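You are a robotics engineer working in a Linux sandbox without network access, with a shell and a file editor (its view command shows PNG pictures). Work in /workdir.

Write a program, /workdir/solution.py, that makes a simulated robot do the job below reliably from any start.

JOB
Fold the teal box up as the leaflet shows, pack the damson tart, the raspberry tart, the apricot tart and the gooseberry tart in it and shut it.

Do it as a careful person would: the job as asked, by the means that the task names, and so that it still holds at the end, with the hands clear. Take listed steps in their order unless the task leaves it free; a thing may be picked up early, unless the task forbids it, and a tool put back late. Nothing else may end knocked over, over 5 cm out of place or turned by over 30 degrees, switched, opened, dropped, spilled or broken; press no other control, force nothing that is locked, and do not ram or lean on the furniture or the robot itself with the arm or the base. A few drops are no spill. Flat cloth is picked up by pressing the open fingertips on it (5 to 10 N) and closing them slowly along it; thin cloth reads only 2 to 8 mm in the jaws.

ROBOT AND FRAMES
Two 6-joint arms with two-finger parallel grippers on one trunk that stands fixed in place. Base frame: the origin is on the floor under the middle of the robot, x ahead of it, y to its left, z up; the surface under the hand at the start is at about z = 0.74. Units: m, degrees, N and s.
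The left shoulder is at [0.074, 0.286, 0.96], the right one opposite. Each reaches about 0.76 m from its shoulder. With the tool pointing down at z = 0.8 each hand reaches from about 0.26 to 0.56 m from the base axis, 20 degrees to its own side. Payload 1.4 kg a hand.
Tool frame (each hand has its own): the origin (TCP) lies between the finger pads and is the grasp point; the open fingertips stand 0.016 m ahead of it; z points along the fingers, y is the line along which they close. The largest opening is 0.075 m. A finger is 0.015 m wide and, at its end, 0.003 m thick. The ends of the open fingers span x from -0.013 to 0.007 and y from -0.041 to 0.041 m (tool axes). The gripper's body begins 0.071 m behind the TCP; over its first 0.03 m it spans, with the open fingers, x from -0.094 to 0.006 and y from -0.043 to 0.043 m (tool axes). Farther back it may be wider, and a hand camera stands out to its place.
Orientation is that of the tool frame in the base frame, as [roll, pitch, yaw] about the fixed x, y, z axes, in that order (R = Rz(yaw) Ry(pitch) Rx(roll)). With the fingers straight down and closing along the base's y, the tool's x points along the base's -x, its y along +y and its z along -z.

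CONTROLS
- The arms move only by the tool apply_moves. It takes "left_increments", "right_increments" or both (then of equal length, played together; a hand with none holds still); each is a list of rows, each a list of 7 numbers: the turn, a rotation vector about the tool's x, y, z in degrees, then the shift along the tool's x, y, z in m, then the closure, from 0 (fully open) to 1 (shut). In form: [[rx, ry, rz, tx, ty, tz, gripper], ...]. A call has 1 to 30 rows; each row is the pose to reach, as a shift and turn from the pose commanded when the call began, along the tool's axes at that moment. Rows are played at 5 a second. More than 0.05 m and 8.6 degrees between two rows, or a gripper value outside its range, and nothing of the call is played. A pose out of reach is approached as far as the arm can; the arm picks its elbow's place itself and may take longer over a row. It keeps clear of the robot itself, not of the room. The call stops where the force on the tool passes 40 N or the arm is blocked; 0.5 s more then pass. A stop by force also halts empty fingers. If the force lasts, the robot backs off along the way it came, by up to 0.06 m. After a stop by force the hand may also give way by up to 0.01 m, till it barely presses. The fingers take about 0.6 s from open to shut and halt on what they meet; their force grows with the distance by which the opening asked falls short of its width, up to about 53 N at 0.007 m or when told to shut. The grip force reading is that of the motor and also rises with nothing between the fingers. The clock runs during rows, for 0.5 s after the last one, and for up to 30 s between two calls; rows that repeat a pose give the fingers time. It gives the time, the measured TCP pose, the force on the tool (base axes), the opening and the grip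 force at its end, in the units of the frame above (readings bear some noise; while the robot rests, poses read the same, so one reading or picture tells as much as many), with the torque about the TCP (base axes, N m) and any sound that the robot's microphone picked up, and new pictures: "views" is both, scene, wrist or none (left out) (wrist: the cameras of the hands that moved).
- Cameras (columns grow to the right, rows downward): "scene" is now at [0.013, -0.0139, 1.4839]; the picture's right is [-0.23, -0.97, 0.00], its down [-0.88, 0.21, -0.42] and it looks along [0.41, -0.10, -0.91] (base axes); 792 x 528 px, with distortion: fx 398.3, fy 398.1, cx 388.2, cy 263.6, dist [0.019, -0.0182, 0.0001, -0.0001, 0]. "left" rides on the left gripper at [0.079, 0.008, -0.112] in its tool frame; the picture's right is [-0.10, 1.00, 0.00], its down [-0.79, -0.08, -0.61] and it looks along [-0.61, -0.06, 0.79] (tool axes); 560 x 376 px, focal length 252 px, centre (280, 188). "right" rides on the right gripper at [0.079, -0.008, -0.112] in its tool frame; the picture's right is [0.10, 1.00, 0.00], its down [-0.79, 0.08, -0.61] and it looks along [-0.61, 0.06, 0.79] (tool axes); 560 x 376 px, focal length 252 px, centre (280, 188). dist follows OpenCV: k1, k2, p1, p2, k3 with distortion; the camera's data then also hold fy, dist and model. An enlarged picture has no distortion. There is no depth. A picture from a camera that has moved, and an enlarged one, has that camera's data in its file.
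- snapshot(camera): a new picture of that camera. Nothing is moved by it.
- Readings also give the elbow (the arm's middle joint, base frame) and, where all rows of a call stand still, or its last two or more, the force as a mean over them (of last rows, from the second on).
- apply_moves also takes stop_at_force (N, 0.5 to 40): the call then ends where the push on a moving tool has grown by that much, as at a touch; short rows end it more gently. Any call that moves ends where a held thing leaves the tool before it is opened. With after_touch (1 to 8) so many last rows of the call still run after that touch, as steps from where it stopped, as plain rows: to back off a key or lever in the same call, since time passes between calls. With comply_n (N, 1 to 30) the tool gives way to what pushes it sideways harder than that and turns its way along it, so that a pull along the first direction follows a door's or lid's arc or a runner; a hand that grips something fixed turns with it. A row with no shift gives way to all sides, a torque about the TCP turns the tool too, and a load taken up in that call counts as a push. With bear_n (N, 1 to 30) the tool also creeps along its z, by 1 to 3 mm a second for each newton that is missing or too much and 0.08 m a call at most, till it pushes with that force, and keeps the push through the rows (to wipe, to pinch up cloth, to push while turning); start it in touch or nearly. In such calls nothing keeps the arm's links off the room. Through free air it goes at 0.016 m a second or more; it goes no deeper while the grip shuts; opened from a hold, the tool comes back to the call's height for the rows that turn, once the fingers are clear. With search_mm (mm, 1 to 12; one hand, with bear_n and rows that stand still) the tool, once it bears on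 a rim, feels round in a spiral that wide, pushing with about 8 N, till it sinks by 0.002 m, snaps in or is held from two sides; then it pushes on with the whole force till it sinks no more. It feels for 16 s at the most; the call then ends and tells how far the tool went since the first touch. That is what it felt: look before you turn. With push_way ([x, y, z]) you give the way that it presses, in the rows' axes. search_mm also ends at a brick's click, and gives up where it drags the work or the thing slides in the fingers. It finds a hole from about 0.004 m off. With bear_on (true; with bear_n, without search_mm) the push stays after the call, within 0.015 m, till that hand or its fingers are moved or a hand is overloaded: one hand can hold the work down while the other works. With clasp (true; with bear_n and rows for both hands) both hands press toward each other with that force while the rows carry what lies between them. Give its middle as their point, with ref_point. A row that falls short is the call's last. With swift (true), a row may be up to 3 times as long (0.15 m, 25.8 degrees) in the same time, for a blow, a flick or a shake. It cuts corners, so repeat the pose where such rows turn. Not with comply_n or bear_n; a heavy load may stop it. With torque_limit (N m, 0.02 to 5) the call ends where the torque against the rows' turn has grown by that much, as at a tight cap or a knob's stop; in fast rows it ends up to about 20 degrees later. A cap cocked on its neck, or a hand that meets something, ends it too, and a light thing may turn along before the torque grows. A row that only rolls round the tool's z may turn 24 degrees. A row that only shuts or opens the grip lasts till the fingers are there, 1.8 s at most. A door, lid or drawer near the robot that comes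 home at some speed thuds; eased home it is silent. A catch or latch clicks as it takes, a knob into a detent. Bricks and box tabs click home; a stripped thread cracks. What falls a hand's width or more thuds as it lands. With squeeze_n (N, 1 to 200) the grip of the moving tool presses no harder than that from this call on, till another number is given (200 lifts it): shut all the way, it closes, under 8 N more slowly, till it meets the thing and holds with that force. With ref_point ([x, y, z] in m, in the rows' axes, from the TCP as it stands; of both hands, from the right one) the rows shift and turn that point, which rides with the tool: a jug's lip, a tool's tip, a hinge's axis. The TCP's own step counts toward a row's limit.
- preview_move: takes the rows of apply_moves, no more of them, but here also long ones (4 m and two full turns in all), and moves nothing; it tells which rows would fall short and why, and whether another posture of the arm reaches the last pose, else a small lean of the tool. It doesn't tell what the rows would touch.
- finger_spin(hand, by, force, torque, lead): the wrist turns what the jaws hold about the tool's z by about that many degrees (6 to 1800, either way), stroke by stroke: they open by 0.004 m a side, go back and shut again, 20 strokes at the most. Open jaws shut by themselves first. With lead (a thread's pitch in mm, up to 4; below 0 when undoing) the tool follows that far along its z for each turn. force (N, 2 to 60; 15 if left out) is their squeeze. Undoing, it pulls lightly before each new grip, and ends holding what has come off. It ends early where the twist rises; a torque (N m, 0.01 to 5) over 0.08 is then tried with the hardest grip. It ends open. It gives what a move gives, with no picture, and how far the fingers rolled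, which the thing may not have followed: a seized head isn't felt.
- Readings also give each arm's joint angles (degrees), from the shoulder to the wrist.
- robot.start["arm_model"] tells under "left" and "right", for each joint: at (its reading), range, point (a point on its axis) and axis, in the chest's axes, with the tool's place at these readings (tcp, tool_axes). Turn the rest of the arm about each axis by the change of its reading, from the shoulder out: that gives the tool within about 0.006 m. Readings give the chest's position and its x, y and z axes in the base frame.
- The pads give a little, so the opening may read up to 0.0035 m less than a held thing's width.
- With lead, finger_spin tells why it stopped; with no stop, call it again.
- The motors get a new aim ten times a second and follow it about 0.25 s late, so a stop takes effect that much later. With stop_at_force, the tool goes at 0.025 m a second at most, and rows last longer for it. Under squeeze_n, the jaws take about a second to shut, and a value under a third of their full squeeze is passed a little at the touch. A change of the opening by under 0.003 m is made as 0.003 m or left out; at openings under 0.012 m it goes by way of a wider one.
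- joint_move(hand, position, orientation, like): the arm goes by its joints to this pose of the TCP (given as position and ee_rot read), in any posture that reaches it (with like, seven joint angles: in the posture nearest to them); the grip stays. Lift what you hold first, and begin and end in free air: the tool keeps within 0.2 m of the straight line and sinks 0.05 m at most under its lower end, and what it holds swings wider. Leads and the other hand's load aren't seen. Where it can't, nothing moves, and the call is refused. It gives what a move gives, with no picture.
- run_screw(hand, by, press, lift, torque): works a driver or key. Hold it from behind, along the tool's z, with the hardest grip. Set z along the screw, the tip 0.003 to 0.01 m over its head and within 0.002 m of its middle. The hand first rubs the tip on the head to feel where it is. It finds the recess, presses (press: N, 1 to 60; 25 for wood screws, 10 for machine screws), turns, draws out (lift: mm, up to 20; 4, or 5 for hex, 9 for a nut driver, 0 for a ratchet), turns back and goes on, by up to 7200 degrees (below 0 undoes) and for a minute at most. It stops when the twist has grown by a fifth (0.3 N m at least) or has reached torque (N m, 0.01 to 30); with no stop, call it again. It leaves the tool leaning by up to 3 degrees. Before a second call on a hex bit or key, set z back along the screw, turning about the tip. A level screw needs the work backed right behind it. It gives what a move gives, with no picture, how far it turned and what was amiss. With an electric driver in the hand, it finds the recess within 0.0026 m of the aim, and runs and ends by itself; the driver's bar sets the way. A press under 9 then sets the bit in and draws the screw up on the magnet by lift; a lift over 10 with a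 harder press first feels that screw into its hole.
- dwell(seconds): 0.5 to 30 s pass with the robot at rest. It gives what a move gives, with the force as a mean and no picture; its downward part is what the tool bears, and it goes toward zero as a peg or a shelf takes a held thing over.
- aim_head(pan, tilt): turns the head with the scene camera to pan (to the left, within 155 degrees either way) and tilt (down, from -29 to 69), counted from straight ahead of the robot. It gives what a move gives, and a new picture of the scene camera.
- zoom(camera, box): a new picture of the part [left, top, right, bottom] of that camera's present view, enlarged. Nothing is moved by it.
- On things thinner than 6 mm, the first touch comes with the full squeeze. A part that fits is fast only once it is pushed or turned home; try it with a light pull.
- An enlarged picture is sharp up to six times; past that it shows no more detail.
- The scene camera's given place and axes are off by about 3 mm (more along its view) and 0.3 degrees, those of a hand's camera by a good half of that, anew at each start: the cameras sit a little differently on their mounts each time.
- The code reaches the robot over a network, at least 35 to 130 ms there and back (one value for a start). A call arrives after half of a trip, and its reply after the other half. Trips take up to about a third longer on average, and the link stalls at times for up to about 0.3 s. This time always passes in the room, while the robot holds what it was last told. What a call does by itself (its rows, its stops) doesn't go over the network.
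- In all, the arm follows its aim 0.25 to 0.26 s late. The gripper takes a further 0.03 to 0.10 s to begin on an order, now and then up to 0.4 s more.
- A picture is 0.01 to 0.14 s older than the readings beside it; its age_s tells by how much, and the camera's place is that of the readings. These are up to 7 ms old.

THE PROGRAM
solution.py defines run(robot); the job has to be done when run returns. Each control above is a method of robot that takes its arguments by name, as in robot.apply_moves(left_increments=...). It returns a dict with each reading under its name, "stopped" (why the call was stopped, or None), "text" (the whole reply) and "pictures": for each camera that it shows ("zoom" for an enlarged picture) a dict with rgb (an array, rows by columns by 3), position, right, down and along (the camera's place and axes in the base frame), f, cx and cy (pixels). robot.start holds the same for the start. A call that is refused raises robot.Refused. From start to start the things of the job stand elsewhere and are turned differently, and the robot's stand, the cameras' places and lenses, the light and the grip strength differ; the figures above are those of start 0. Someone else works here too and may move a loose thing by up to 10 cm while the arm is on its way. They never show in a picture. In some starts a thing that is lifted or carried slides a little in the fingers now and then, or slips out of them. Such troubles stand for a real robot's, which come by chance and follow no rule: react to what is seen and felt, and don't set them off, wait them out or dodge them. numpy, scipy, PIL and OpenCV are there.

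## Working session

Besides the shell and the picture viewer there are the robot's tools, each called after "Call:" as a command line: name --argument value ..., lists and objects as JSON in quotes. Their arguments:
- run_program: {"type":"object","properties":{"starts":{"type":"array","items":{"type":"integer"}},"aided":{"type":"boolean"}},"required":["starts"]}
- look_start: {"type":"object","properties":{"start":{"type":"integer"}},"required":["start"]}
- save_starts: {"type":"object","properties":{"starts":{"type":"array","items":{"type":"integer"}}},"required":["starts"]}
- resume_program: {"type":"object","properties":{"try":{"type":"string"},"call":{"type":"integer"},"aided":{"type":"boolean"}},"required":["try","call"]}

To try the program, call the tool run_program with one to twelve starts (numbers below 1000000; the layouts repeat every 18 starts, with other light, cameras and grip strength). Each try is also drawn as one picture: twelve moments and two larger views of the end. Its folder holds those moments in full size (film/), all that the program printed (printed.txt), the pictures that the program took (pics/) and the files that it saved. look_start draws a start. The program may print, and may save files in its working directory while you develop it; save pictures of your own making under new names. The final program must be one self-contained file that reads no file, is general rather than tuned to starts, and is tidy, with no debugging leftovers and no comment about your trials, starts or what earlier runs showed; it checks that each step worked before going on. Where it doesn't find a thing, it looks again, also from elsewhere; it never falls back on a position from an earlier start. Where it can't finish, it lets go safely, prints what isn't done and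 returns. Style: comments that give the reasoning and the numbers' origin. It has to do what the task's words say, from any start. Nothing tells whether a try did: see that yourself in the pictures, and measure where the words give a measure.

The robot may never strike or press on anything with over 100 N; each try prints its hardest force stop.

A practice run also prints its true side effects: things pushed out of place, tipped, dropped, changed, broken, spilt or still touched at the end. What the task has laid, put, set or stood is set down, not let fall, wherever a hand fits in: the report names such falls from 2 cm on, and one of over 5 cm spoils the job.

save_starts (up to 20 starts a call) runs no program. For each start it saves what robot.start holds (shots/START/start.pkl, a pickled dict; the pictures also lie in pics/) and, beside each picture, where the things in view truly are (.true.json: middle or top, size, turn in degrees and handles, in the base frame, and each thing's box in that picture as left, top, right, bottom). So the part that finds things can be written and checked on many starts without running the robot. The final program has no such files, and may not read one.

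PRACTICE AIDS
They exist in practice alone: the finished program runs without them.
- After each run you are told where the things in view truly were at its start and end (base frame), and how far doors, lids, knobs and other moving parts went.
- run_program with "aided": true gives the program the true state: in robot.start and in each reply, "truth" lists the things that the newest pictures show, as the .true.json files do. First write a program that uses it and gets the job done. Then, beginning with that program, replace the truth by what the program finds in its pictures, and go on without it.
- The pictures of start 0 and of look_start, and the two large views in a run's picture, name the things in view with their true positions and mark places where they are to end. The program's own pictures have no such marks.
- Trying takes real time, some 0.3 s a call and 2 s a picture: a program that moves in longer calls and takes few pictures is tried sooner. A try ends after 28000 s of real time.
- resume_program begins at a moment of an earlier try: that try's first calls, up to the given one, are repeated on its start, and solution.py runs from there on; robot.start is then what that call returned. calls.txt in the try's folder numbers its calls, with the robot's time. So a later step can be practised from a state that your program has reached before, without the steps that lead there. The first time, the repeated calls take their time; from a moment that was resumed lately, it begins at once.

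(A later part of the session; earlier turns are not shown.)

```bash
cd /workdir; cat paths.py
```

```text
# ---------------------------------------------------------------- paths of the hands, in the box's frame

FRONT_PANELS = ("front", "top", "inner", "fearL", "fearR")
AMPLE = 8.0  # so much room, in mm or in degrees of a joint, is as good as more


class Plan:
    """A path that an arm can follow, in legs of some ways each."""

    def __init__(self, merit, arm, legs):
        self.merit, self.arm, self.legs = merit, arm, legs


class Paths:
    """The paths by which a hand could do one thing, each as (cost, legs), and the panels that it has to touch."""

    def __init__(self, hands, paths, angles, touched):
        self.hands, self.card, self.paths, tools = hands, card_points(angles, touched), [], []
        for cost, legs in paths:
            ways = sum(legs, [])
            # The hand keeps the same room to the box wherever that lies.
            room = min(hand_gap(way.tool.local(way.box(self.card)), way.opening).min() for way in ways)
            if room > 0:
                self.paths.append((cost + max(5 - room, 0) / 2, len(tools), legs))
                tools += [way.tool for way in ways]
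        self.tools = Frame([tool.p for tool in tools], np.array([tool.R for tool in tools]))

    def plans(self, rig, box, things, least, other=None):
        """The plans that have the least room, first those that best keep off the joints' stops and all else."""
        def room_for(arm, ways, room):
            for way in ways:
                if room >= least:
                    room = min(room, arm.margin(way), rig.clearance(arm, way.tool, way.opening, things, other),
                               cdist(arm.bulk_at(way.tool)[1], way.box(self.card)).min() - FOREARM_RADIUS)
            return room

        if not self.paths:
            return
        costs, starts, paths = zip(*self.paths)
        found, hopes = [], []
        for arm in (getattr(rig, hand) for hand in self.hands):
            margins = np.minimum.reduceat(arm.margin(Way(box * self.tools)), starts)
            hopes += [(min(margin, AMPLE), cost - min(costs), arm, legs) for margin, cost, legs in zip(margins, costs, paths)]
        for room, cost, arm, legs in sorted((hope for hope in hopes if hope[0] >= least), key=lambda hope: hope[1] - hope[0]):
            while found and found[-1].merit >= room - cost:
                yield found.pop()
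            legs = [[way.on(box) for way in leg] for leg in legs]
            if (room := room_for(arm, sum(legs, []), room)) >= least:
                found = sorted([Plan(room - cost, arm, legs)] + found, key=lambda plan: plan.merit)
        yield from found[::-1]


def hold(point, heading, flip, pitch=0.0):
    """A grip on the faces of the card, in the flat blank's axes: where the fingers end and which way they point.

    With pitch the hand leans toward its camera's side, in the card's plane.
    """
    z = vec(cos(heading), sin(heading), 0)
    return placed((*point, 0), axes(z, flip * cross(EZ, z)) @ turn(-pitch * EY), TIP)


def leaning(lean, pitch, flip=1):
    """The fingers close along the box's y; the hand leans to the front by lean, and to its camera's side by pitch."""
    return turn(lean * EX) @ axes(-EZ, -flip * EX) @ turn(-pitch * EY)


def backed_off(way, distance):
    return Way(way.tool + -distance * way.tool.R[:, 2], way.opening, box=way.box)


def over_table(way):
    """Backed off until the fingers' corners are 2 mm over the table, on which a leaning finger would jam."""
    corners = way.tool([TIP + (x, side * (way.opening / 2 + 2.2), 0) for x in (-6, 6) for side in (1, -1)])
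    return backed_off(way, max(2 - corners[:, 2].min(), 0) / max(-way.tool.R[2, 2], 0.3))


def places_on(name):
    """Where along its crease a panel may be taken, each with its cost."""
    middle, span = {"side": (0, 60), "wing": (228, 30), "flap": (0, 40)}[name[:4]]
    return (0, middle), (1, middle - span), (1, middle + span)


def pinching(name, angles):
    """Raise a panel that lies on the table, far enough for a finger to get under it.

    One finger presses on the card inside the crease, the other squeezes the panel's edge, and the hand
    rolls about the first. The forces stay within the hand, so neither the light blank nor the soft arm
    has to take them. The edge creeps off the fingertip within seconds, so it is one quick stroke.
    """
    inset, end, length, parent = 13, 43, reach_of(name), PANELS[name][0]
    first = -atan2(CARD + 0.3, inset + length)  # rolled back at first, so that the outer finger reaches the table
    press, push = 29, 6  # at a friction of 0.6 the inner finger then bears a squeeze of 17 N

    def chord(angle):
        """From the inner fingertip to the lower corner of the edge: how far out and how far up."""
        return inset + length * cos(angle) + CARD / 2 * sin(angle), length * sin(angle) - CARD / 2 * (1 + cos(angle))

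    out, up = chord(max(angles[name], 0))
    on_pad = max(up * cos(first) - out * sin(first), 0)
    stroke = []
    for out, up in map(chord, np.linspace(max(angles[name], 0), end, 9)):
        width = np.sqrt(out ** 2 + up ** 2 - on_pad ** 2)
        stroke.append((atan2(up, out) - atan2(on_pad, width), width))
    (_, width), (last, narrow) = stroke[0], stroke[-1]
    wide = min(width + 12, FULL_OPENING)

    def path(along, finger):
        crease = panel_frame(parent, angles) * crease_frame(name, along)

        def way(roll, width, opening, press=0.0, push=0.0, lift=0.0):
            at = fingertip(finger, width)
            R = turn(roll * EY) @ axes(-EZ, finger * EY)
            return Way(crease * placed((inset, 0, CARD / 2 + lift), R, at), opening, crease.R @ vec(push, 0, -press), at)

        spread = first * width / wide, wide, wide
        return ([way(*spread, lift=12)], [way(*spread, lift=-1), way(*spread, press)],
                [way(first, width, width - 2, press, push)], [way(roll, w, w, press, push) for roll, w in stroke[1:]],
                [way(last, narrow + 14, narrow + 14, 8)],
                [way(last, narrow + 14, narrow + 14, lift=-1), way(last / 2, narrow + 14, narrow + 14, lift=45)])

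    return Paths(("left",), [(cost, path(along, finger)) for cost, along in places_on(name) for finger in (1, -1)],
                 angles, family(name) + [parent])


def edge_grips(name, angles):
    """Grips (cost, hold, angle) over a panel's outer edge. The panel comes to that angle as the fingers close."""
    start, length, grips = angles[name], reach_of(name), []
    aloft = PANELS[name][0] == "lid"
    choice = (0, 10, 20) if name == "flap" else (25, 40, 55, 62, 70, 80) if aloft else (55, 62, 70, 80)
    for angle in sorted({max(start, angle) for angle in choice}):
        if angle - start > 56:  # with a friction of 0.6 the fingers would squeeze the panel out
            continue
        depth = 20 if aloft else min(25, (length * sin(start) - 3) / sin(angle))
        for cost, along in places_on(name):
            crease = crease_frame(name, along)
            grips += [(cost + (angle - start) / 12 + abs(pitch) / 12,
                       hold(crease((depth - length, 0, 0))[:2], crease.yaw, flip, pitch), angle)
                      for flip in (1, -1) for pitch in ((-35, -20, 0, 20, 35) if aloft else (0, 25))]
    return grips


def ear_grips(name, angles):
    """Grips on an ear from above. The fingers widen to one side, and have to stay clear of the side wall."""
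    across, along, grips = (1 if name[-1] == "R" else -1), (1 if name[0] == "b" else -1), []
    for flip in (1, -1):
        outward = hold((0, 0), 90 + 90 * across, flip).R[1, 0] * along < 0
        point = (across * (SIDE_EDGE - 24), along * (EAR_CREASE + (28 if outward else 42)))
        grips += [((not outward) + pitch / 8, hold(point, 90 + 90 * across, flip, pitch), angles[name])
                  for pitch in ((0, 15) if outward else (0,))]
    return grips


def handling(name, angles, grip, angle, out, back):
    """Take a panel by its faces, bring it through two legs of (its angle, the box's pose, press) and let it go."""
    def panel(angle):
        return panel_frame(name, {**angles, name: angle})

    def way(angle, box=Frame(), press=0.0):
        return Way(box * panel(angle) * grip, 0, -press * EZ, box=box)

    # The panel lies aslant between the open fingers, its edge on the outer pad.
    crease = crease_frame(name)
    edge = crease((-reach_of(name), crease.local(grip(TIP))[1], 0))
    depth = min(np.linalg.norm(edge - grip(TIP)), 30)
    opening = depth * abs(np.tan(np.radians(angle - angles[name]))) + 24
    shift = panel(angles[name])(edge) - panel(angle)(edge) + panel(angle).R[:, 2] * (opening / 2 - 12)
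    around, last = Way(way(angle).tool + shift, opening), way(*back[-1])
    return ([backed_off(around, depth + 15)], [over_table(Way(around.tool, opening - less)) for less in (0, 18)],
            [way(*point) for point in out], [way(*point) for point in back],
            [backed_off(Way(last.tool, 42, box=last.box), depth + 15)])


def bending(name, angles, press=5.0):
    """Turn a panel about its crease, while the table keeps the rest from turning.

    It springs back by four tenths, so it goes as far as its neighbours allow. A lid that stands up is laid on
    the table meanwhile, by rocking the box.
    """
    # A side that lies low gives too short a grip for the whole way, so it is first brought half up.
    # The flap is left at 70 degrees: its spring against the front wall is what holds the lid shut.
    end = {"side": 134 if angles[name] > 28 else 90, "fear": 150, "bear": 150, "wing": 148, "flap": 122}[name[:4]]
    rest = max(angles[name], KEPT * end)
    rock = angles["back"] + angles["lid"] if PANELS[name][0] == "lid" else 0

    def path(grip, angle):
        upright, first = max(angle, 80), 0 if rock else press / 2
        out = [(angle, Frame(), first), (upright, Frame(), first)]
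        out += [(upright, rocked(t * rock), t * press / 3) for t in (0.25, 0.5, 0.75, 1) if rock]
        out += [(a, rocked(rock), press) for a in np.linspace(upright, end, 7)[1:]]
        back = [(a, rocked(rock)) for a in np.linspace(end, rest, 5)[1:]] + [(rest, rocked(t * rock)) for t in (0.67, 0.33, 0) if rock]
        return handling(name, angles, grip, angle, out, back)

    grips = ear_grips(name, angles) if "ear" in name else edge_grips(name, angles)
    return Paths(("left",), [(cost, path(grip, angle)) for cost, grip, angle in grips], angles, family(name))


def by_the_front(angles, hands, height, out, back):
    """Grip the double wall from above, down to a height, and bring the box through two legs of (pose, press)."""
    def path(grip):
        def leg(points):
            return [Way(box * grip, 0, -press * EZ, box=box) for box, press in points]

        last = back[-1][0]
        return [Way(grip + 45 * EZ, 36)], [Way(grip, 36)], leg(out), leg(back), [Way(last * grip + 45 * EZ, 36, box=last)]

    return Paths(hands, [(abs(along) / 20 + abs(pitch) / 12, path(placed((along, 3.3 - END_CREASE, height), leaning(0, pitch, flip), TIP)))
                         for along in (-30, 0, 30) for flip in (1, -1) for pitch in (-30, -15, 0, 15, 30, 45)], angles, FRONT_PANELS)


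def hauling(angles, poses):
    """Slide the box through some poses by its double wall."""
    return by_the_front(angles, ("left", "right"), TART_HEIGHT + 11, [(box, 0) for box in poses], [(poses[-1], 0)])


def carrying(angles, poses):
    """Slide the box through some poses by the side that stands higher."""
    name = "sideR" if angles["sideR"] > angles["sideL"] + 20 else "sideL"

    def path(grip, angle):
        press = (angle - angles[name]) / 20  # against the crease's spring
        return handling(name, angles, grip, angle, [(angle, box, press) for box in poses], [(angle, poses[-1], press)])

    return Paths(("left",), [(cost, path(grip, angle)) for cost, grip, angle in edge_grips(name, angles)], angles, family(name))


def dragging(angles, poses):
    """Slide the blank under the shut fingertips, which hold on it better than it does on the table."""
    def path(x, heading, pitch):
        corner = lowest_corner(pitch)

        def way(box, lift, press=0.0, push=0.0):
            force = push * unit(poses[-1].p + 1e-6) - press * EZ
            return Way(box * placed((x, 30, CARD + lift), turn(heading * EZ) @ leaning(0, pitch), corner), 0, force, corner, box)

        return [way(poses[0], 25)], [way(box, 0, 8, min(i, 3)) for i, box in enumerate(poses)], [way(poses[-1], 25)]

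    return Paths(("left", "right"), [(pitch / 12 - x / 40, path(x, heading, pitch)) for x in (0, -55)
                                     for heading in (-45, 0, 45) for pitch in (0, 15, 30)], angles, ["base", "back"])


def tipping(angles):
    """Stand the tray on the back wall and set it down again: the table does the bending, and the lid comes up."""
    rocks = np.linspace(0, 82, 13)
    return by_the_front(angles, ("left",), 17, [(rocked(a), 1 + a / 12) for a in rocks],
                        [(rocked(a), max(a - 35, 0) / 6) for a in rocks[-2::-1]])


def holding(angles):
    """Grip a side near its back end, and tip the blank about its far end if a finger doesn't fit under the near one."""
    tipped = rocked(6.5 if angles["front"] + angles["top"] + angles["inner"] < 35 else 0, FLAP_EDGE)

    def path(name, flip, pitch):
        crease = crease_frame(name, 60)
        grip = hold(crease((25 - WALL, 0, 0))[:2], crease.yaw, flip * crease.R[0, 0], flip * pitch)
        at, upright = panel_frame(name, angles) * grip, panel_frame(name, {name: 90}) * grip
        return [Way(at + 45 * EZ, 30)], [Way(at, 30)], [Way(tipped * upright, 0, box=tipped)], [Way(upright, 0, -5 * EZ)]

    # The hand leans to the back, out of the other one's way.
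    return Paths(("left",), [(cost + (name == "sideR"), path(name, flip, pitch)) for name in ("sideL", "sideR")
                             for cost, flip, pitch in ((0, 1, 35), (0, -1, 20), (1, 1, 20), (1, -1, 5))], angles, ["sideL", "sideR"])


def rolling(angles):
    """Lift the front wall against the ears, wipe the inner wall over them, squeeze it to the front wall and draw it down.

    The front wall has to stand upright before the inner wall meets the ears, or it drags them along.
    The points are the inner fingertip's y and z, the lean, the opening, the push and the press.
    """
    wipe = [(-55, 69, 35, 45, 4, 4), (-46, 50, 17, 45, 3, 5), (-44, 33, 0, 45, 2, 5), (-50, 17, 0, 38, 1, 3), (-60, 5, 0, 28, 0, 1)]
    if angles["front"] > 80:
        hover, down, roll = (-63, 80, 0, 40), [(-63, 12, 0, 40)], [(-63, 6, 0, 40)]
    elif angles["top"] + angles["inner"] > 45:  # a wall that has sprung back is stood up by the outer finger
        hover, down = (-155, 100, 40, 75), [(-155, 60, 40, 75)]
        roll = [(-93, 63, 40, 75), (-68, 70, 40, 75, 1), (-35, 81, 40, 75, 3)] + wipe
    else:
        hover, down = (-205, 48, 40, 0), [(-200, 18, 40, 0), (-164, 16, 40, 0)]
        roll = [(-164, 50, 40, 0, 0, -1), (-148, 70, 40, 0, 1, -1), (-120, 76, 40, 0, 2), (-90, 80, 35, 45, 3), (-70, 79, 35, 45, 4, 2)] + wipe

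    def path(x, pitch):
        def way(y, z, lean, opening, push=0.0, press=0.0):
            at = fingertip(1, opening)
            return Way(placed((x, y, z), leaning(lean, pitch), at), opening, (0, push, -press), at)

        # The tabs would jam on the base short of their slots. The hand leans out, so that its pad lifts the inner wall.
        low = 6 + 6 * sin(pitch)
        rock = [way(-82, low - 2 + lean / 4, lean, 0) for lean in (0, 0, 7, 7, 7, 0)]
        seat = [way(-83, low, 0, 0, 0, press) for press in (24, 24, 0)]
        # The jaws leave wide open and go high, so that they miss a wall that springs up again.
        away = [way(-46, z, 0, FULL_OPENING) for z in (low + 3, low + 3, 100)]
        return ([way(*hover)], [way(*point) for point in down], [way(*point) for point in roll + [(-74, 5, 0, 14)]],
                rock, [way(-76, low + 7, 0, 15)], seat, away)

    return Paths(("right",), [(pitch / 10 - x / 15, path(x, pitch)) for x in (0, -20) for pitch in (0, 15, 25, 35, 42)],
                 angles, FRONT_PANELS + ("base",))


def pressing(angles, force, hand, y=3.5 - END_CREASE):
    """The shut fingertips bear on the top of the double wall, lying across it so as not to miss it, or on the lid.

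    They touch before they press: the aim for a force lies to the side, too, where the hand leans.
    """
    def path(x, lean, pitch, quarter):
        corner = lowest_corner(-lean * quarter)

        def way(z, press=0.0):
            return Way(placed((x, y - lean / 35, z), leaning(lean, pitch) @ turn(quarter * EZ), corner), 0, -press * EZ, corner)

        return [way(80)], [way(56), way(49), way(49), way(51, force)]

    # The right hand leans to the front, out of the left one's way.
    places = itertools.product((0, -45, 45), (25, 35, 43)) if hand == "right" else [(0, 0)]
    return Paths((hand,), [(lean / 8 + abs(x) / 90 + pitch / 15, path(x, lean, pitch, quarter)) for x, lean in places
                           for pitch in (0, 15, 30) for quarter in (-90, 90)], angles, (*FRONT_PANELS, *family("lid")))


# The hands close in on the flap and the back wall, go down with the lid, and ease off once the flap is in.
# Each entry is the lid's angle, how far the hands have closed in, and the share of their push.
TUCK = ([(68, t, t) for t in np.linspace(0, 1, 6)] + [(lid, 1, 1) for lid in np.arange(68, 83, 1.25)]
        + [(83 + 4 * t, 1, 1 - t) for t in (0.2, 0.4, 0.6, 0.8, 1, 1)])


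def flap_push(angles):
    """What it takes to hold the flap at 110 degrees; the edge clears the wall from 96 on."""
    return 0.075 * (110 - min(angles["flap"], 70))


def tucking(angles):
    """The fingers straddle the double wall, so that the box stays while the lid comes over. Then they push the flap in.

    The flap would else land on the wall. They hold it just past the upright, and go down with it.
    """
    def path(lean, pitch):
        R = leaning(lean, pitch)

        def astride(z, opening):
            return Way(placed((0, 5.5 - END_CREASE, z), R, TIP), opening)

        def on_flap(lid, near, share):
            flap = panel_frame("flap", {"back": 90, "lid": lid, "flap": 186 - lid})
            lever = min(30, flap((0, FLAP_CREASE, 0))[2] - WALL - 8)
            point = flap((0, FLAP_CREASE + lever, -CARD / 2)) + (1 - near) * vec(0, -28, 8)
            return Way(placed(point, R, TIP + 2.2 * EY), 0, share * flap_push(angles) * EY)

        return ([astride(80, 42)], [astride(38, 42), astride(38, 42), astride(38, 21)],
                [backed_off(astride(38, 24), 45), on_flap(TUCK[0][0], -0.6, 0)],
                [on_flap(*entry) for entry in TUCK], [backed_off(on_flap(*TUCK[-1]), 40)])

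    return Paths(("right",), [(abs(lean - 38) / 5 + pitch / 12, path(lean, pitch)) for lean in (33, 38, 45) for pitch in (0, 15, 30)],
                 angles, FRONT_PANELS)


def closing(angles):
    """A finger pushes the lid over from behind. The back wall's crease is the softer, so that wall comes up first.

    Then the hand opens, and its other finger stands behind that wall: the table alone wouldn't bear the push on the flap.
    """
    first = angles["back"], angles["lid"]

    def path(flip, pitch):
        def way(back, lid, along, lean, up=0.0, off=0.0, press=0.0, push=0.0):
            at = lowest_corner(pitch * (not up)) + (0, -flip * (2.2 + up / 6), -up)
            lid = panel_frame("lid", {"back": max(back, first[0]), "lid": max(lid, first[1])})
            return Way(placed(lid((0, LID_CREASE + along, -CARD / 2 - off)), leaning(-lean, pitch, flip), at), 0, (0, -push, -press), at)

        def spanning(lid, near=0.0, share=0.0, press=3.5, off=0.0, height=36.0):
            at = lowest_corner(pitch) - flip * FULL_OPENING / 2 * EY
            point = panel_frame("lid", {"back": 90, "lid": lid})((0, LID_CREASE + 44 + lid / 5 + 13 * near, -CARD / 2))
            lean = np.degrees(np.arcsin((point[2] - height) / FULL_OPENING))
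            force = 0, -max(share * flap_push(angles), press * cos(lid)), -press
            return Way(placed(point + off * EZ, leaning(-lean, pitch, flip), at), FULL_OPENING, force, at)

        if sum(first) < 60:  # a low lid is lifted on the finger's back
            up = [way(*first, 195, 50, 20, 10), way(*first, 166, 50, 20), way(55, 3, 164, 50, 20), way(75, 6, 164, 45, 20),
                  way(88, 8, 140, 38), way(90, 18, 130, 25), way(90, 32, 115, 12), way(90, 45, 98, 5), way(90, 54, 85, 3)]
        else:  # one that has been bent before is pushed near its crease, or the wings would come down on the ears
            up = [way(*first, 42, 42, off=20), way(*first, 42, 42), way(70, 45, 42, 30, push=1), way(90, 54, 45, 3, push=2)]
        return (up[:1], up[1:] + [spanning(58, height=64)], [spanning(*entry) for entry in TUCK], [spanning(90, press=7.5)],
                [spanning(90, press=0, off=off) for off in (6, 50)])

    return Paths(("left",), [(abs(pitch) / 12, path(flip, pitch)) for flip in (1, -1) for pitch in (0, 15, 30, -15)],
                 angles, family("back"))


def tart_grip(place, heading, pitch):
    """The pads are on the tart's middle, and the fingers' lowest corner is 4 mm over its underside."""
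    return placed(place + (4 + 7 * cos(pitch) + 6 * sin(pitch)) * EZ, turn(heading * EZ) @ leaning(0, pitch), (0, 0, 9))


class Packing:
    """The paths by which some tarts, given by their places, could be carried into the box one after the other."""

    NARROW = TART_WIDTH + 10  # the opening between the walls and the other tarts
    # Pastry keeps a dent from 7 N on. The jaws bear on it from 48 mm, and it yields 1.2 mm to a newton:
    # so it is safe even if their force overshoots.
    TIGHT = 42.0

    def __init__(self, tarts, packed, angles):
        self.tarts, self.card = tarts, np.vstack([card_points(angles)] + [TART_SKIN + place for place in packed])
        self.spots = [spot for spot in SPOTS if all(np.linalg.norm(spot - place) > TART_WIDTH + 2 for place in packed)]

    def plans(self, rig, box, things, least):
        """The plan for the first tart, if all have one. The spots that are hardest to reach are filled first."""
        card, spots, plans = box(self.card), [tuple(box(spot)) for spot in self.spots], []

        def around(place):
            return np.vstack([card, things[(things[:, 2] > place[2] + 2) & (np.hypot(*(things - place)[:, :2].T) > 30)]])

        @functools.cache
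        def grip(arm, pitch, place):
            """The best (room, heading, opening) at a place."""
            points, found = around(place), []
            opening = self.NARROW if np.abs(box.local(place)).max() < END_CREASE else FULL_OPENING
            for heading in sorted(range(-120, 121, 15), key=abs):
                tools, room = [tart_grip(place + rise * EZ, heading - 15 * arm.side, pitch) for rise in (0, 20, 45, 65)], AMPLE
                for tool in tools[::-1]:
                    if room >= least:
                        room = min(room, arm.margin(Way(tool)))
                        room = min(room, rig.clearance(arm, tool, opening, points) + 2) if room >= least else room
                if room >= least:
                    found.append((room - abs(heading) / 60, heading - 15 * arm.side, opening))
                if found and max(found)[0] > AMPLE - abs(heading) / 60 - 1:
                    break
            return max(found, default=None)

        def carry(arm, pitch, start, spot):
            (_, first, opening), (_, last, _) = grip(arm, pitch, tuple(start)), grip(arm, pitch, spot)

            def way(place, t, opening=self.TIGHT):
                return Way(tart_grip(place, first + t * (last - first), pitch), opening)

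            # No higher than the other tarts and the walls ask for, so that a slip would be a short fall.
            low, high, points = [], [], around(start)
            for t in np.linspace(0, 1, int(np.linalg.norm(spot - start) / 24) + 2):
                place = start + t * (spot - start)
                if np.abs(box.local(place)[:2]).max() < END_CREASE + TART_WIDTH / 2 + 34:
                    high.append(way(vec(*place[:2], TABLE + WALL + 12), t))
                else:
                    low.append(way(vec(*place[:2], TABLE + BOARD + TART_HEIGHT + 10), t))
            if all(arm.margin(way) > least / 2 and rig.clearance(arm, way.tool, TART_WIDTH, points) > least for way in low + high):
                # The pose over the spot is repeated, or the arm would cut that corner.
                return ([way(start + 45 * EZ, 0, opening)], [way(start, 0, opening)], low,
                        high + high[-1:] + [way(spot + 20 * EZ, 1)], [way(spot - EZ / 2, 1)], [way(spot + 65 * EZ, 1, self.NARROW)])

        for start in self.tarts:
            options = []
            for arm, pitch in itertools.product((rig.right, rig.left), (0, 12, 24, 36, 44)):
                pick = grip(arm, pitch, tuple(start))
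                for spot in spots if pick else ():
                    if put := grip(arm, pitch, spot):
                        merit = min(pick[0], put[0]) - pitch / 8
                        options.append((merit + np.linalg.norm(spot - arm.foot((60, 300 * arm.side, TABLE))) / 8, merit, arm, pitch, spot))
            for _, merit, arm, pitch, spot in sorted(options, key=lambda option: -option[0]):
                if legs := carry(arm, pitch, start, spot):
                    plans.append(Plan(merit, arm, legs))
                    spots.remove(spot)
                    break
            else:
                return
        yield Plan(min(plan.merit for plan in plans), plans[0].arm, plans[0].legs)
```

```bash
cd /workdir; cat model.py; cat dev.py; cat keep/exp_whole.py; cat tools/build.sh tools/final.sh
```

```text
# ---------------------------------------------------------------- the box

# The blank's outline, measured in enlarged pictures. Its frame lies on the table under the middle of
# the base: x to the right side, y to the lid. The card is 3 mm thick and folds about its middle.
CARD = 3.0
SIDE_CREASE, SIDE_EDGE = 81.5, 129.4
EAR_CREASE, END_CREASE = 83.2, 86.6
TOP_CREASE, INNER_CREASE, INNER_EDGE = 134.8, 141.4, 186.8
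LID_CREASE, FLAP_CREASE, FLAP_EDGE = 135.0, 298.0, 337.0
WING_CREASE, WING_EDGE = 76.8, 117.0
WALL = SIDE_EDGE - SIDE_CREASE
KEPT = 0.58  # a crease that is held for some seconds keeps this share of the farthest that it was bent


def both_halves(half):
    return half + [(-x, y) for x, y in half[::-1]]


def make_panels():
    """name: (the panel that it hangs on, a point of the crease, its axis, the outline anticlockwise)"""
    panels = {"base": (None, None, None, both_halves([(SIDE_CREASE, -END_CREASE), (SIDE_CREASE, END_CREASE)]))}
    panels["front"] = ("base", (0, -END_CREASE), (-1, 0),
                       both_halves([(83, -TOP_CREASE), (83, -92), (SIDE_CREASE, -END_CREASE)]))
    panels["top"] = ("front", (0, -TOP_CREASE), (-1, 0), both_halves([(79, -INNER_CREASE), (79, -TOP_CREASE)]))
    panels["inner"] = ("top", (0, -INNER_CREASE), (-1, 0), both_halves(
        [(26.5, -INNER_EDGE), (28.5, -189.8), (61, -189.8), (63, -INNER_EDGE), (76, -INNER_EDGE), (79, -INNER_CREASE)]))
    panels["back"] = ("base", (0, END_CREASE), (1, 0), both_halves([(SIDE_CREASE, END_CREASE), (SIDE_CREASE, LID_CREASE)]))
    panels["lid"] = ("back", (0, LID_CREASE), (1, 0), both_halves([(77.7, LID_CREASE), (77.7, FLAP_CREASE)]))
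    panels["flap"] = ("lid", (0, FLAP_CREASE), (1, 0), both_halves([(72.1, FLAP_CREASE), (60.6, FLAP_EDGE)]))
    for tag, s in (("R", 1), ("L", -1)):
        def sided(outline):
            return [(s * x, y) for x, y in outline[::s]]

        panels["side" + tag] = ("base", (s * SIDE_CREASE, 0), (0, -s), sided(
            [(SIDE_CREASE, -EAR_CREASE), (SIDE_EDGE, -EAR_CREASE), (SIDE_EDGE, EAR_CREASE), (SIDE_CREASE, EAR_CREASE)]))
        panels["fear" + tag] = ("side" + tag, (0, -EAR_CREASE), (-1, 0), sided(
            [(84.1, -142.7), (117.5, -142.7), (127.5, -122.7), (127.5, -EAR_CREASE), (84.1, -EAR_CREASE)]))
        panels["bear" + tag] = ("side" + tag, (0, EAR_CREASE), (1, 0), sided(
            [(84.1, EAR_CREASE), (127.5, EAR_CREASE), (127.5, 118.7), (117.5, 138.7), (84.1, 138.7)]))
        panels["wing" + tag] = ("lid", (s * WING_CREASE, 0), (0, -s), sided(
            [(WING_CREASE, 140.4), (85, 142.1), (92.8, 146.8), (101.2, 156.1), (109.5, 168.8), (WING_EDGE, 185),
             (WING_EDGE, 275.4), (WING_CREASE, 290.4)]))
    return panels


PANELS = make_panels()


def panel_frame(name, angles):
    """The way from the flat blank (z = 0 in the card's middle) to the box's frame, for one panel."""
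    parent, point, axis, _ = PANELS[name]
    if parent is None:
        return Frame((0, 0, CARD / 2))
    R, crease = turn(vec(*axis, 0) * angles.get(name, 0.0)), vec(*point, 0)
    return panel_frame(parent, angles) * Frame(crease - R @ crease, R)


def panel_frames(angles):
    return {name: panel_frame(name, angles) for name in PANELS}


def crease_frame(name, along=0.0):
    """A frame on a panel's crease, in the flat blank's axes: x away from the panel, y the crease's axis."""
    _, point, axis, _ = PANELS[name]
    y = vec(*axis, 0)
    return Frame(vec(*point, 0) + along * np.abs(y), np.stack([np.cross(y, EZ), y, EZ], 1))


def reach_of(name):
    """How far a panel's outer edge is from its crease."""
    return -crease_frame(name).local([(x, y, 0) for x, y in PANELS[name][3]])[:, 0].min()


def spread(outline, spacing=7.0):
    """Points along a panel's outline and all over it."""
    corners = np.array(outline, float)
    edges = [a + t * (b - a) for a, b in zip(corners, np.roll(corners, -1, 0))
             for t in np.arange(0, 1, spacing / 1.5 / np.linalg.norm(b - a))]
    low, high = corners.min(0), corners.max(0)
    inside = [(x, y) for x in np.arange(low[0] + 5, high[0], 2 * spacing) for y in np.arange(low[1] + 5, high[1], 2 * spacing)
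              if cv2.pointPolygonTest(corners.astype(np.float32), (x, y), False) > 0]
    return np.array([(x, y, 0) for x, y in edges + inside])


SPREAD = {name: spread(panel[3]) for name, panel in PANELS.items()}


def hangs_on(name, other):
    return name is not None and (name == other or hangs_on(PANELS[name][0], other))


def family(name):
    """A panel and all that hangs on it."""
    return [other for other in PANELS if hangs_on(other, name)]


def card_points(angles, without=()):
    """Points all over the box in its own frame, without some panels."""
    return np.vstack([frame(SPREAD[name]) for name, frame in panel_frames(angles).items() if name not in without])


def rocked(angle, about=END_CREASE):
    """The box's pose, in its own frame, with the front tipped up: about the back wall's crease, or a line beyond."""
    pivot = Frame((0, about, CARD / 2))
    return pivot * Frame(R=turn(-angle * EX)) * pivot.inverse()


TART_WIDTH, TART_HEIGHT, BOARD = 52.0, 18.0, 12.0
TART_SKIN = np.array([(r * cos(a), r * sin(a), z) for r, z in ((26, 18), (26, 8), (13, 18)) for a in range(0, 360, 20)])
# These leave 18 mm between the tarts, and 12 mm to the lid's wings and flap.
SPOTS = [vec(x, y, CARD) for x in (-35, 35) for y in (-35, 35)]


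# ---------------------------------------------------------------- practice only
import pickle, sys, time, traceback
np.set_printoptions(precision=1, suppress=True, linewidth=200)
NAMES = {'left side':'sideL','right side':'sideR','left front ear':'fearL','right front ear':'fearR','left back ear':'bearL','right back ear':'bearR',
         'front wall':'front','wall top':'top','inner wall':'inner','back wall':'back','lid':'lid','lid flap':'flap','left lid wing':'wingL','right lid wing':'wingR'}
MID = {'base':(0,0,0),'sideL':(-105.6,0,0),'sideR':(105.6,0,0),'fearL':(-106,-112.7,0),'fearR':(106,-112.7,0),'bearL':(-106,110.7,0),'bearR':(106,110.7,0),
       'front':(0,-110.7,0),'top':(0,-138.1,0),'back':(0,110.8,0),'lid':(0,216.5,0),'flap':(0,317.5,0)}
class Spy:
    """counts the calls and keeps the newest truth"""
    def __init__(self, robot): self.robot, self.calls, self.truth, self.pics = robot, 0, robot.start.get('truth', []), 0; self.start, self.Refused = robot.start, robot.Refused
    def resume(self, calls):
        self.calls = calls; self.start = dict(self.dwell(seconds=.5)); self.start['pictures'] = {h: {'rgb': np.zeros((376, 560, 3))} for h in ('left', 'right')}; return self
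    def __getattr__(self, name):
        def call(**k):
            self.calls += 1
            r = getattr(self.robot, name)(**k)
            if r.get('truth'): self.truth = r['truth']
            if name == 'zoom': self.pics += 1; self.zoomed = [self.pics, r['pictures']['zoom']['f'], r['pictures']['zoom']['cx']]
            if r.get('stopped'): say('   STOP #%d %s' % (self.calls, r['stopped'].split(';')[0].split('(the read')[0].replace('stopped in ', '').replace('the force on the tool passed its limit at', 'force')[:120]))
            if 'thud' in r['text'].lower() or 'crack' in r['text'].lower(): say('   SOUND ' + r['text'][-200:])
            return r
        return call
LINES = []
def say(*a): print(*a); LINES.append(' '.join(map(str, a)))
TRUE = dict.fromkeys(PANELS, 0.0)
def truth(job):
    things = job.rig.robot.truth
    T = {t['name'][9:]: t for t in things if t['name'].startswith('teal box')}
    for k, n in NAMES.items():
        TRUE[n] = T[k]['now'] if k in T else job.angles[n]
    tarts = {t['name'].split()[0]: vec(*t['centre']) * 1000 - 9 * EZ for t in things if t['name'].endswith('tart')}
    F = panel_frames(TRUE); A, B = [], []
    for k, n in list(NAMES.items()) + [('', 'base')]:
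        if k in T and n in MID: A.append(F[n](MID[n])[:2]); B.append(np.array(T[k]['centre'][:2]) * 1000)
    if len(A) < 3: return None, TRUE, tarts
    A, B = np.array(A), np.array(B); a, b = A - A.mean(0), B - B.mean(0)
    yaw = atan2((a[:,0]*b[:,1]-a[:,1]*b[:,0]).sum(), (a*b).sum()); c = B.mean(0) - turn(yaw*EZ)[:2,:2] @ A.mean(0)
    return level(*c, 740, yaw), TRUE, tarts
SCORE = [0]
_sight_box = sight_box
def sight_box(*a):
    r = _sight_box(*a); SCORE.append(r[0])
    return r
_find_tart, LOW = find_tart, {}
def find_tart(view, name, middle, reach, cell, table):
    r = _find_tart(view, name, middle, reach, cell, table)
    if cell < 1 and 0.3 < r[1] < min(0.5, LOW.get(name, 1) - 0.03): LOW[name] = r[1]; say('  weak %s %.2f' % (name, r[1]))
    return r
VERBOSE = [0]; STATES = {}
def save(job):
    state = dict(zoom=job.rig.robot.zoomed, job={k: v for k, v in vars(job).items() if k in ('box', 'angles', 'guesses', 'table', 'boards', 'signs', 'tarts', 'things') or type(v) in (int, float, bool, np.bool_)},
        arms=[{k: getattr(a, k) for k in ('error', 'mount', 'calibrated', 'parked')} for a in (job.left, job.right)], head=job.head.error, clicks=job.rig.clicks)
    def plain(v):
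        if isinstance(v, Frame): return ('F', v.p.round(3).tolist(), rotvec(v.R).round(5).tolist())
        if isinstance(v, np.ndarray): return ('A', v.round(3).tolist())
        if isinstance(v, dict): return {k: plain(x) for k, x in v.items() if k != 'things'}
        if isinstance(v, list): return [plain(x) for x in v]
        return v.item() if isinstance(v, np.generic) else v
    STATES[job.rig.robot.calls] = plain(state); pickle.dump(STATES, open('states.pkl', 'wb'))
def restore(job, S):
    def rich(v):
        if isinstance(v, tuple) and v[0] == 'F': return Frame(v[1], turn(v[2]))
        if isinstance(v, tuple) and v[0] == 'A': return np.array(v[1])
        if isinstance(v, dict): return {k: rich(x) for k, x in v.items()}
        return [rich(x) for x in v] if isinstance(v, list) else v
    S = rich(S); vars(job).update(S['job']); job.head.error = S['head']; job.rig.clicks = S['clicks']; job.take_stock(); job.table = job.table or [vec(243,-470,740),vec(760,740,740)]
    for arm, a in zip((job.left, job.right), S['arms']):
        vars(arm).update(a); arm.correct(arm.error); arm.take(job.rig.reply); arm.settle(); arm.way.opening = 0 if arm.opening < 2 else arm.opening; job.rig.sync(arm)
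def watch(job):
    look, move, choose, arrange, shift = job.look, job.rig.move, job.choose, job.arrange, job.shift
    shown = dict(job.angles)
    def looked():
        del SCORE[:]; look(); box, T, tarts = truth(job); save(job)
        s = '#%d s%.0f%s (%.0f %.0f %.0f)' % (job.rig.robot.calls, 100 * max(SCORE), '!' * ((len(SCORE) - 1) // 3), *job.box.p[:2], job.box.yaw)
        for k, v in job.angles.items():
            if (abs(v - shown[k]) > 3.5 and not (k != 'front' and v == LOCKED.get(k))) or (box and abs(v - T[k]) > 4 and k not in ('top', 'inner')): s += ' %s=%.0f' % (k, v) + ('(%.0f)' % T[k] if box and abs(T[k] - v) > 2 else ''); shown[k] = v
        for k in FILLINGS:
            if job.angles['lid'] > 80: pass
            elif k not in job.tarts: s += ' no-' + k
            elif k in tarts and np.abs(job.tarts[k] - tarts[k]).max() > 11: s += ' %s off %s' % (k, job.tarts[k] - tarts[k])
            elif job.is_packed(k) and k not in shown: s += ' %s at %s' % (k, job.box.local(job.tarts[k])[:2]); shown[k] = 1
        if len(job.boards) != 1 or len(job.signs) != 1: s += ' boards %d signs %d' % (len(job.boards), len(job.signs))
        say(s + (' clicks %d' % job.rig.clicks if job.rig.clicks != shown.get('c', 0) else '')); shown['c'] = job.rig.clicks
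    def arranged(*a, **k):
        t = time.time(); plans = arrange(*a, **k); say('  %s %s' % (sys._getframe(1).f_code.co_name, ' '.join('%s%.0f' % (p.arm.name[0], p.merit) for p in plans))); return plans
    def shifted(goal, paths, slide): say('  %s>(%.0f %.0f %.0f)' % ('-~'[paths is dragging], *goal.p[:2], goal.yaw)); r = shift(goal, paths, slide); r or say('NO'); return r
    def traced(arm, ways, *a, **k):
        stop = move(arm, ways, *a, **k)
        f = sys._getframe(1)
        while f.f_code.co_name in ('jaws', 'reach'): f = f.f_back
        if VERBOSE[0] and job.box and f.f_code.co_name != 'travel':
            w = arm.way; at = job.box.local(arm.tool(w.at)); e = at - job.box.local(w.tool(w.at)); old = dict(TRUE); T = truth(job)[1]
            print('    %s:%s at' % (f.f_code.co_name, arm.name[0]), at, 'e', e, 'F', (arm.force @ job.box.R).round(), 'o%.1f g%.0f' % (arm.opening, arm.grip),
                  ' '.join('%s=%.0f' % (k, v) for k, v in T.items() if abs(v - old[k]) > 1), 'CLICK' if 'click' in job.rig.reply['text'].lower() else '')
        return stop
    job.look, job.rig.move, job.arrange, job.shift = looked, traced, arranged, shifted
def run(robot):
    job = Job(Spy(robot).resume(CALL) if STATE else Spy(robot)); watch(job); t = time.time()
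    try:
        if STATE: restore(job, STATE)
        main(job)
    except Exception: say(traceback.format_exc()[-700:] if sys.exc_info()[0] is not Failed else 'FAILED %s' % sys.exc_info()[1])
    print('END calls %d real %.0fs' % (job.rig.robot.calls, time.time() - t)); print('\n' * 3000 + LINES[-1][-100:])
TAIL = 2
def do(job, first=0, last=99):
    for what, done, *act in job.steps()[first:last]:
        if not done(): say('==', act[1] if len(act) > 1 and isinstance(act[1], str) else what)
        job.until(what, done, *act)
def probe(job, arm, tag=''):
    """the true fingertips, from the hand's camera"""
    job.rig.wait(.5); view = View(job.rig.zoom(arm.name, (0, 0), (560, 376)), arm.tool * arm.mount)
    view.teal[hand_shadow(view, arm.mount, arm.opening)] = np.nan
    seen = fit_box(view, job.box, job.angles, (12, 8, 5, 3, 2, 1.5, 1.5), vec(30, 30, 15, 4, 4, 4))[0]
    f = lambda box, tool: '%s %s' % tuple(box.local(tool(fingertip(s, arm.opening))) for s in (1, -1))
    print('  probe', tag, 'cam', f(seen, arm.tool), 'read', f(job.box, arm.tool), 'plan', f(job.box, arm.way.tool), 'o%.1f' % arm.opening, border_score(view, seen, job.angles))
def snap(job, lo=(-90,-110,0), hi=(90,110,130)):
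    job.head.view(job.box(np.array(list(itertools.product(*zip(lo, hi))), float)), 5)
    print('      ', ' '.join('%s=%.0f' % (NAMES[t['name'][9:]], t['now']) for t in job.rig.robot.truth if 'now' in t and NAMES[t['name'][9:]] in family('back')))
def trace(job):
    move = job.rig.move
    def traced(arm, ways, *a, **k):
        stop = move(arm, ways, *a, **k); f = sys._getframe(1)
        if f.f_code.co_name == 'roll_front' and 'squeeze_n' in k:
            T = truth(job)[1]; say('[%d o%.1f T%.0f/%.0f%s]' % (k['squeeze_n'], arm.opening, T['top'], T['front'] + T['top'] + T['inner'], ' C' * job.rig.reply['text'].count('click')))
        if f.f_code.co_name == 'pinch' and 'squeeze_n' in k: w = arm.way; say('F%.0f/%.0f' % (arm.force[2], -w.tool.local(arm.tool(TIP))[1] * np.sign(w.at[1])))
        if f.f_code.co_name == 'jaws' and f.f_back.f_code.co_name == 'pinch': say('o%.0f' % arm.opening)
        return stop
    job.rig.move = traced
def main(job):
    trace(job); job.begin(); do(job)
# usage: build.sh [RUN CALL]
cd /workdir && python3 - "$@" <<'P'
import sys,glob,pickle
t='\nSTATE = None\n'
if len(sys.argv)>2:
    S=pickle.load(open(glob.glob('runs/%s%s'%(sys.argv[1],'' if 'start' in sys.argv[1] else '*'))[0]+'/states.pkl','rb')); t='\nSTATE = %r\nCALL = %s\n'%(S[int(sys.argv[2])],sys.argv[2])
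s=''.join(open(f).read() for f in 'core.py model.py sight.py paths.py steps.py dev.py exp.py'.split())+t
open('solution.py','w').write(s); exec(s)
P
cd /workdir && cat core.py model.py sight.py paths.py steps.py main.py > solution.py && python3 -c "import solution" && wc -l solution.py && md5sum solution.py
```

```bash
cd /workdir; cat lift_exp.py; diff keep/final1/steps.py keep/final2/steps.py; diff keep/final1/paths.py keep/final2/paths.py; diff keep/final1/core.py keep/final2/core.py; diff keep/final1/sight.py keep/final2/sight.py
```

```text
import collections
def run(robot):
    rig = Rig(robot); arm = rig.right; rig.sync(arm); rnd = np.random.default_rng(SEED)
    def where(): return [vec(*t['centre']) * 1000 for t in robot.zoom(camera='right', box=[0, 0, 560, 376])['truth'] if t['name'].startswith(NAME)][0]
    def grip():
        g = [arm.grip]
        for _ in range(2): rig.wait(0.5); g.append(arm.grip)
        return np.mean(g)
    pick0, p0, S, D, H = arm.way.tool, where(), [], [], []
    p = p0
    for i in range(N):
        pick = pick0 + (p - p0) * (1, 1, 0) + vec(*rnd.uniform(-2.5, 2.5, 2), rnd.uniform(-1, 2)); p = p0
        rig.move(arm, [Way(pick, 75)] * 2, step=10, squeeze_n=200)
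        for width in (48, 47, 46, 45, 44):
            rig.move(arm, [Way(pick, width + more) for more in ((16, 12, 8) if width == 48 else ()) + (3.5, 0)]); g = grip()
            if g > 0.9: break
        a = width, arm.opening, g
        up = pick0 + 30 * EZ; far = up + vec(-70, 60, 20)
        rig.move(arm, [Way(up), Way(far), Way(far)]); b = arm.opening, arm.grip
        if i % 5 == 2: H.append(where() - arm.tool.p - (p0 - pick0.p))
        rig.move(arm, [Way(up), Way(up), Way(pick0 + 15 * EZ), Way(pick0 + 7 * EZ), Way(pick0), Way(pick0)])
        S.append((*a, *b)); rig.jaws(arm, 75, rows=2)
        if i % 5 == 4 or b[1] < 0.3: p = where(); D.append(np.linalg.norm(p - p0))
        if np.linalg.norm(p - p0) > 20 or width < 45: print('LOST', i, np.round(S[-3:], 1).tolist(), (p - p0).round()); break
    S = np.array(S)
    print(sorted(collections.Counter(S[:, 0].tolist()).items()), [np.percentile(S[:, k], (0, 10, 50, 90, 100)).round(1).tolist() for k in (1, 2, 3, 4)])
    w = S[:, 1] + 1.45 * S[:, 2]; print('  w', ' '.join('%.1f' % np.median(w[k:k + 15]) for k in range(0, len(w), 15)), 'shift', np.percentile(D, (50, 90, 100)).round(1), 'in hand z', np.round(H)[:, 2])
441c441
<         arm, (hover, down, carry, put, away) = plan.arm, plan.legs
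---
>         arm, (hover, down, toward, over, put, away) = plan.arm, plan.legs
447c447
<         self.reach(arm, [pick] * 2, step=10, squeeze_n=3)
---
>         self.reach(arm, [pick] * 2, step=10, squeeze_n=4)
451,452c451,452
<         if rig.move(arm, carry, holding=True) or self.box_moved():
<             rig.move(arm, onward(arm, carry[::-1]), holding=True)
---
>         if rig.move(arm, toward, holding=True) or self.box_moved() or rig.move(arm, over, holding=True):
>             rig.move(arm, onward(arm, (toward + over)[::-1]), holding=True)
434c434
<             ways = []
---
>             low, high, points = [], [], around(start)
437,442c437,444
<                 near = np.abs(box.local(place)[:2]).max() < END_CREASE + TART_WIDTH / 2 + 34
<                 ways.append(way(vec(*place[:2], TABLE + (WALL + 13 if near else BOARD + TART_HEIGHT + 10)), t))
<             points = around(start)
<             if all(arm.margin(way) > least / 2 and rig.clearance(arm, way.tool, TART_WIDTH, points) > least for way in ways):
<                 return ([way(start + 45 * EZ, 0, opening)], [way(start, 0, opening)], ways, [way(spot - EZ / 2, 1)],
<                         [way(spot + 65 * EZ, 1, self.NARROW)])
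---
>                 if np.abs(box.local(place)[:2]).max() < END_CREASE + TART_WIDTH / 2 + 34:
>                     high.append(way(vec(*place[:2], TABLE + WALL + 12), t))
>                 else:
>                     low.append(way(vec(*place[:2], TABLE + BOARD + TART_HEIGHT + 10), t))
>             if all(arm.margin(way) > least / 2 and rig.clearance(arm, way.tool, TART_WIDTH, points) > least for way in low + high):
>                 # The pose over the spot is repeated, or the arm would cut that corner.
>                 return ([way(start + 45 * EZ, 0, opening)], [way(start, 0, opening)], low,
>                         high + high[-1:] + [way(spot + 20 * EZ, 1)], [way(spot - EZ / 2, 1)], [way(spot + 65 * EZ, 1, self.NARROW)])
54,57d53
< def wrap(a):
<     return (a + 180) % 360 - 180
< 
< 
```

```bash
cd /workdir; ls runs | grep ^089; cat runs/089_start115*/printed.txt; sed -n 286,330p runs/089_start115*/calls.txt | cut -c1-200
```

```text
089_start101
089_start102
089_start103
089_start105
089_start106
089_start107
089_start109
089_start111
089_start114
089_start115
089_start116
089_start118
Gave up (Failed('rolling the front wall over')). Not done: rolling the front wall over, turning the back ears in, loosening the wings, raising the back wall, folding the wings and the flap, packing the damson tart, packing the raspberry tart, packing the apricot tart, packing the gooseberry tart, shutting the lid.
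286 702.6 s apply_moves
287 704.2 s apply_moves
288 705.0 s joint_move
289 705.1 s zoom
290 705.3 s zoom
291 716.6 s apply_moves
292 716.7 s zoom
293 718.5 s apply_moves
294 720.8 s apply_moves
295 723.4 s apply_moves
296 730.1 s apply_moves
297 733.1 s apply_moves
298 735.3 s apply_moves
299 736.9 s apply_moves
300 738.3 s apply_moves
301 739.5 s apply_moves
302 740.6 s apply_moves
303 741.7 s apply_moves
304 742.6 s apply_moves
305 743.6 s apply_moves
306 745.4 s apply_moves
307 747.2 s apply_moves
308 748.2 s apply_moves
309 749.5 s apply_moves
310 750.3 s apply_moves
311 753.5 s apply_moves
312 754.9 s apply_moves
313 756.1 s apply_moves
314 757.5 s apply_moves
315 760.9 s apply_moves
316 762.3 s apply_moves
317 764.1 s apply_moves
318 764.9 s apply_moves
319 766.3 s apply_moves
320 767.2 s apply_moves
321 773.3 s apply_moves
322 774.1 s joint_move
323 780.7 s apply_moves
324 785.5 s apply_moves
325 786.3 s joint_move
326 786.4 s zoom
327 786.6 s zoom
328 806.4 s apply_moves
329 806.5 s zoom
330 808.1 s apply_moves
```

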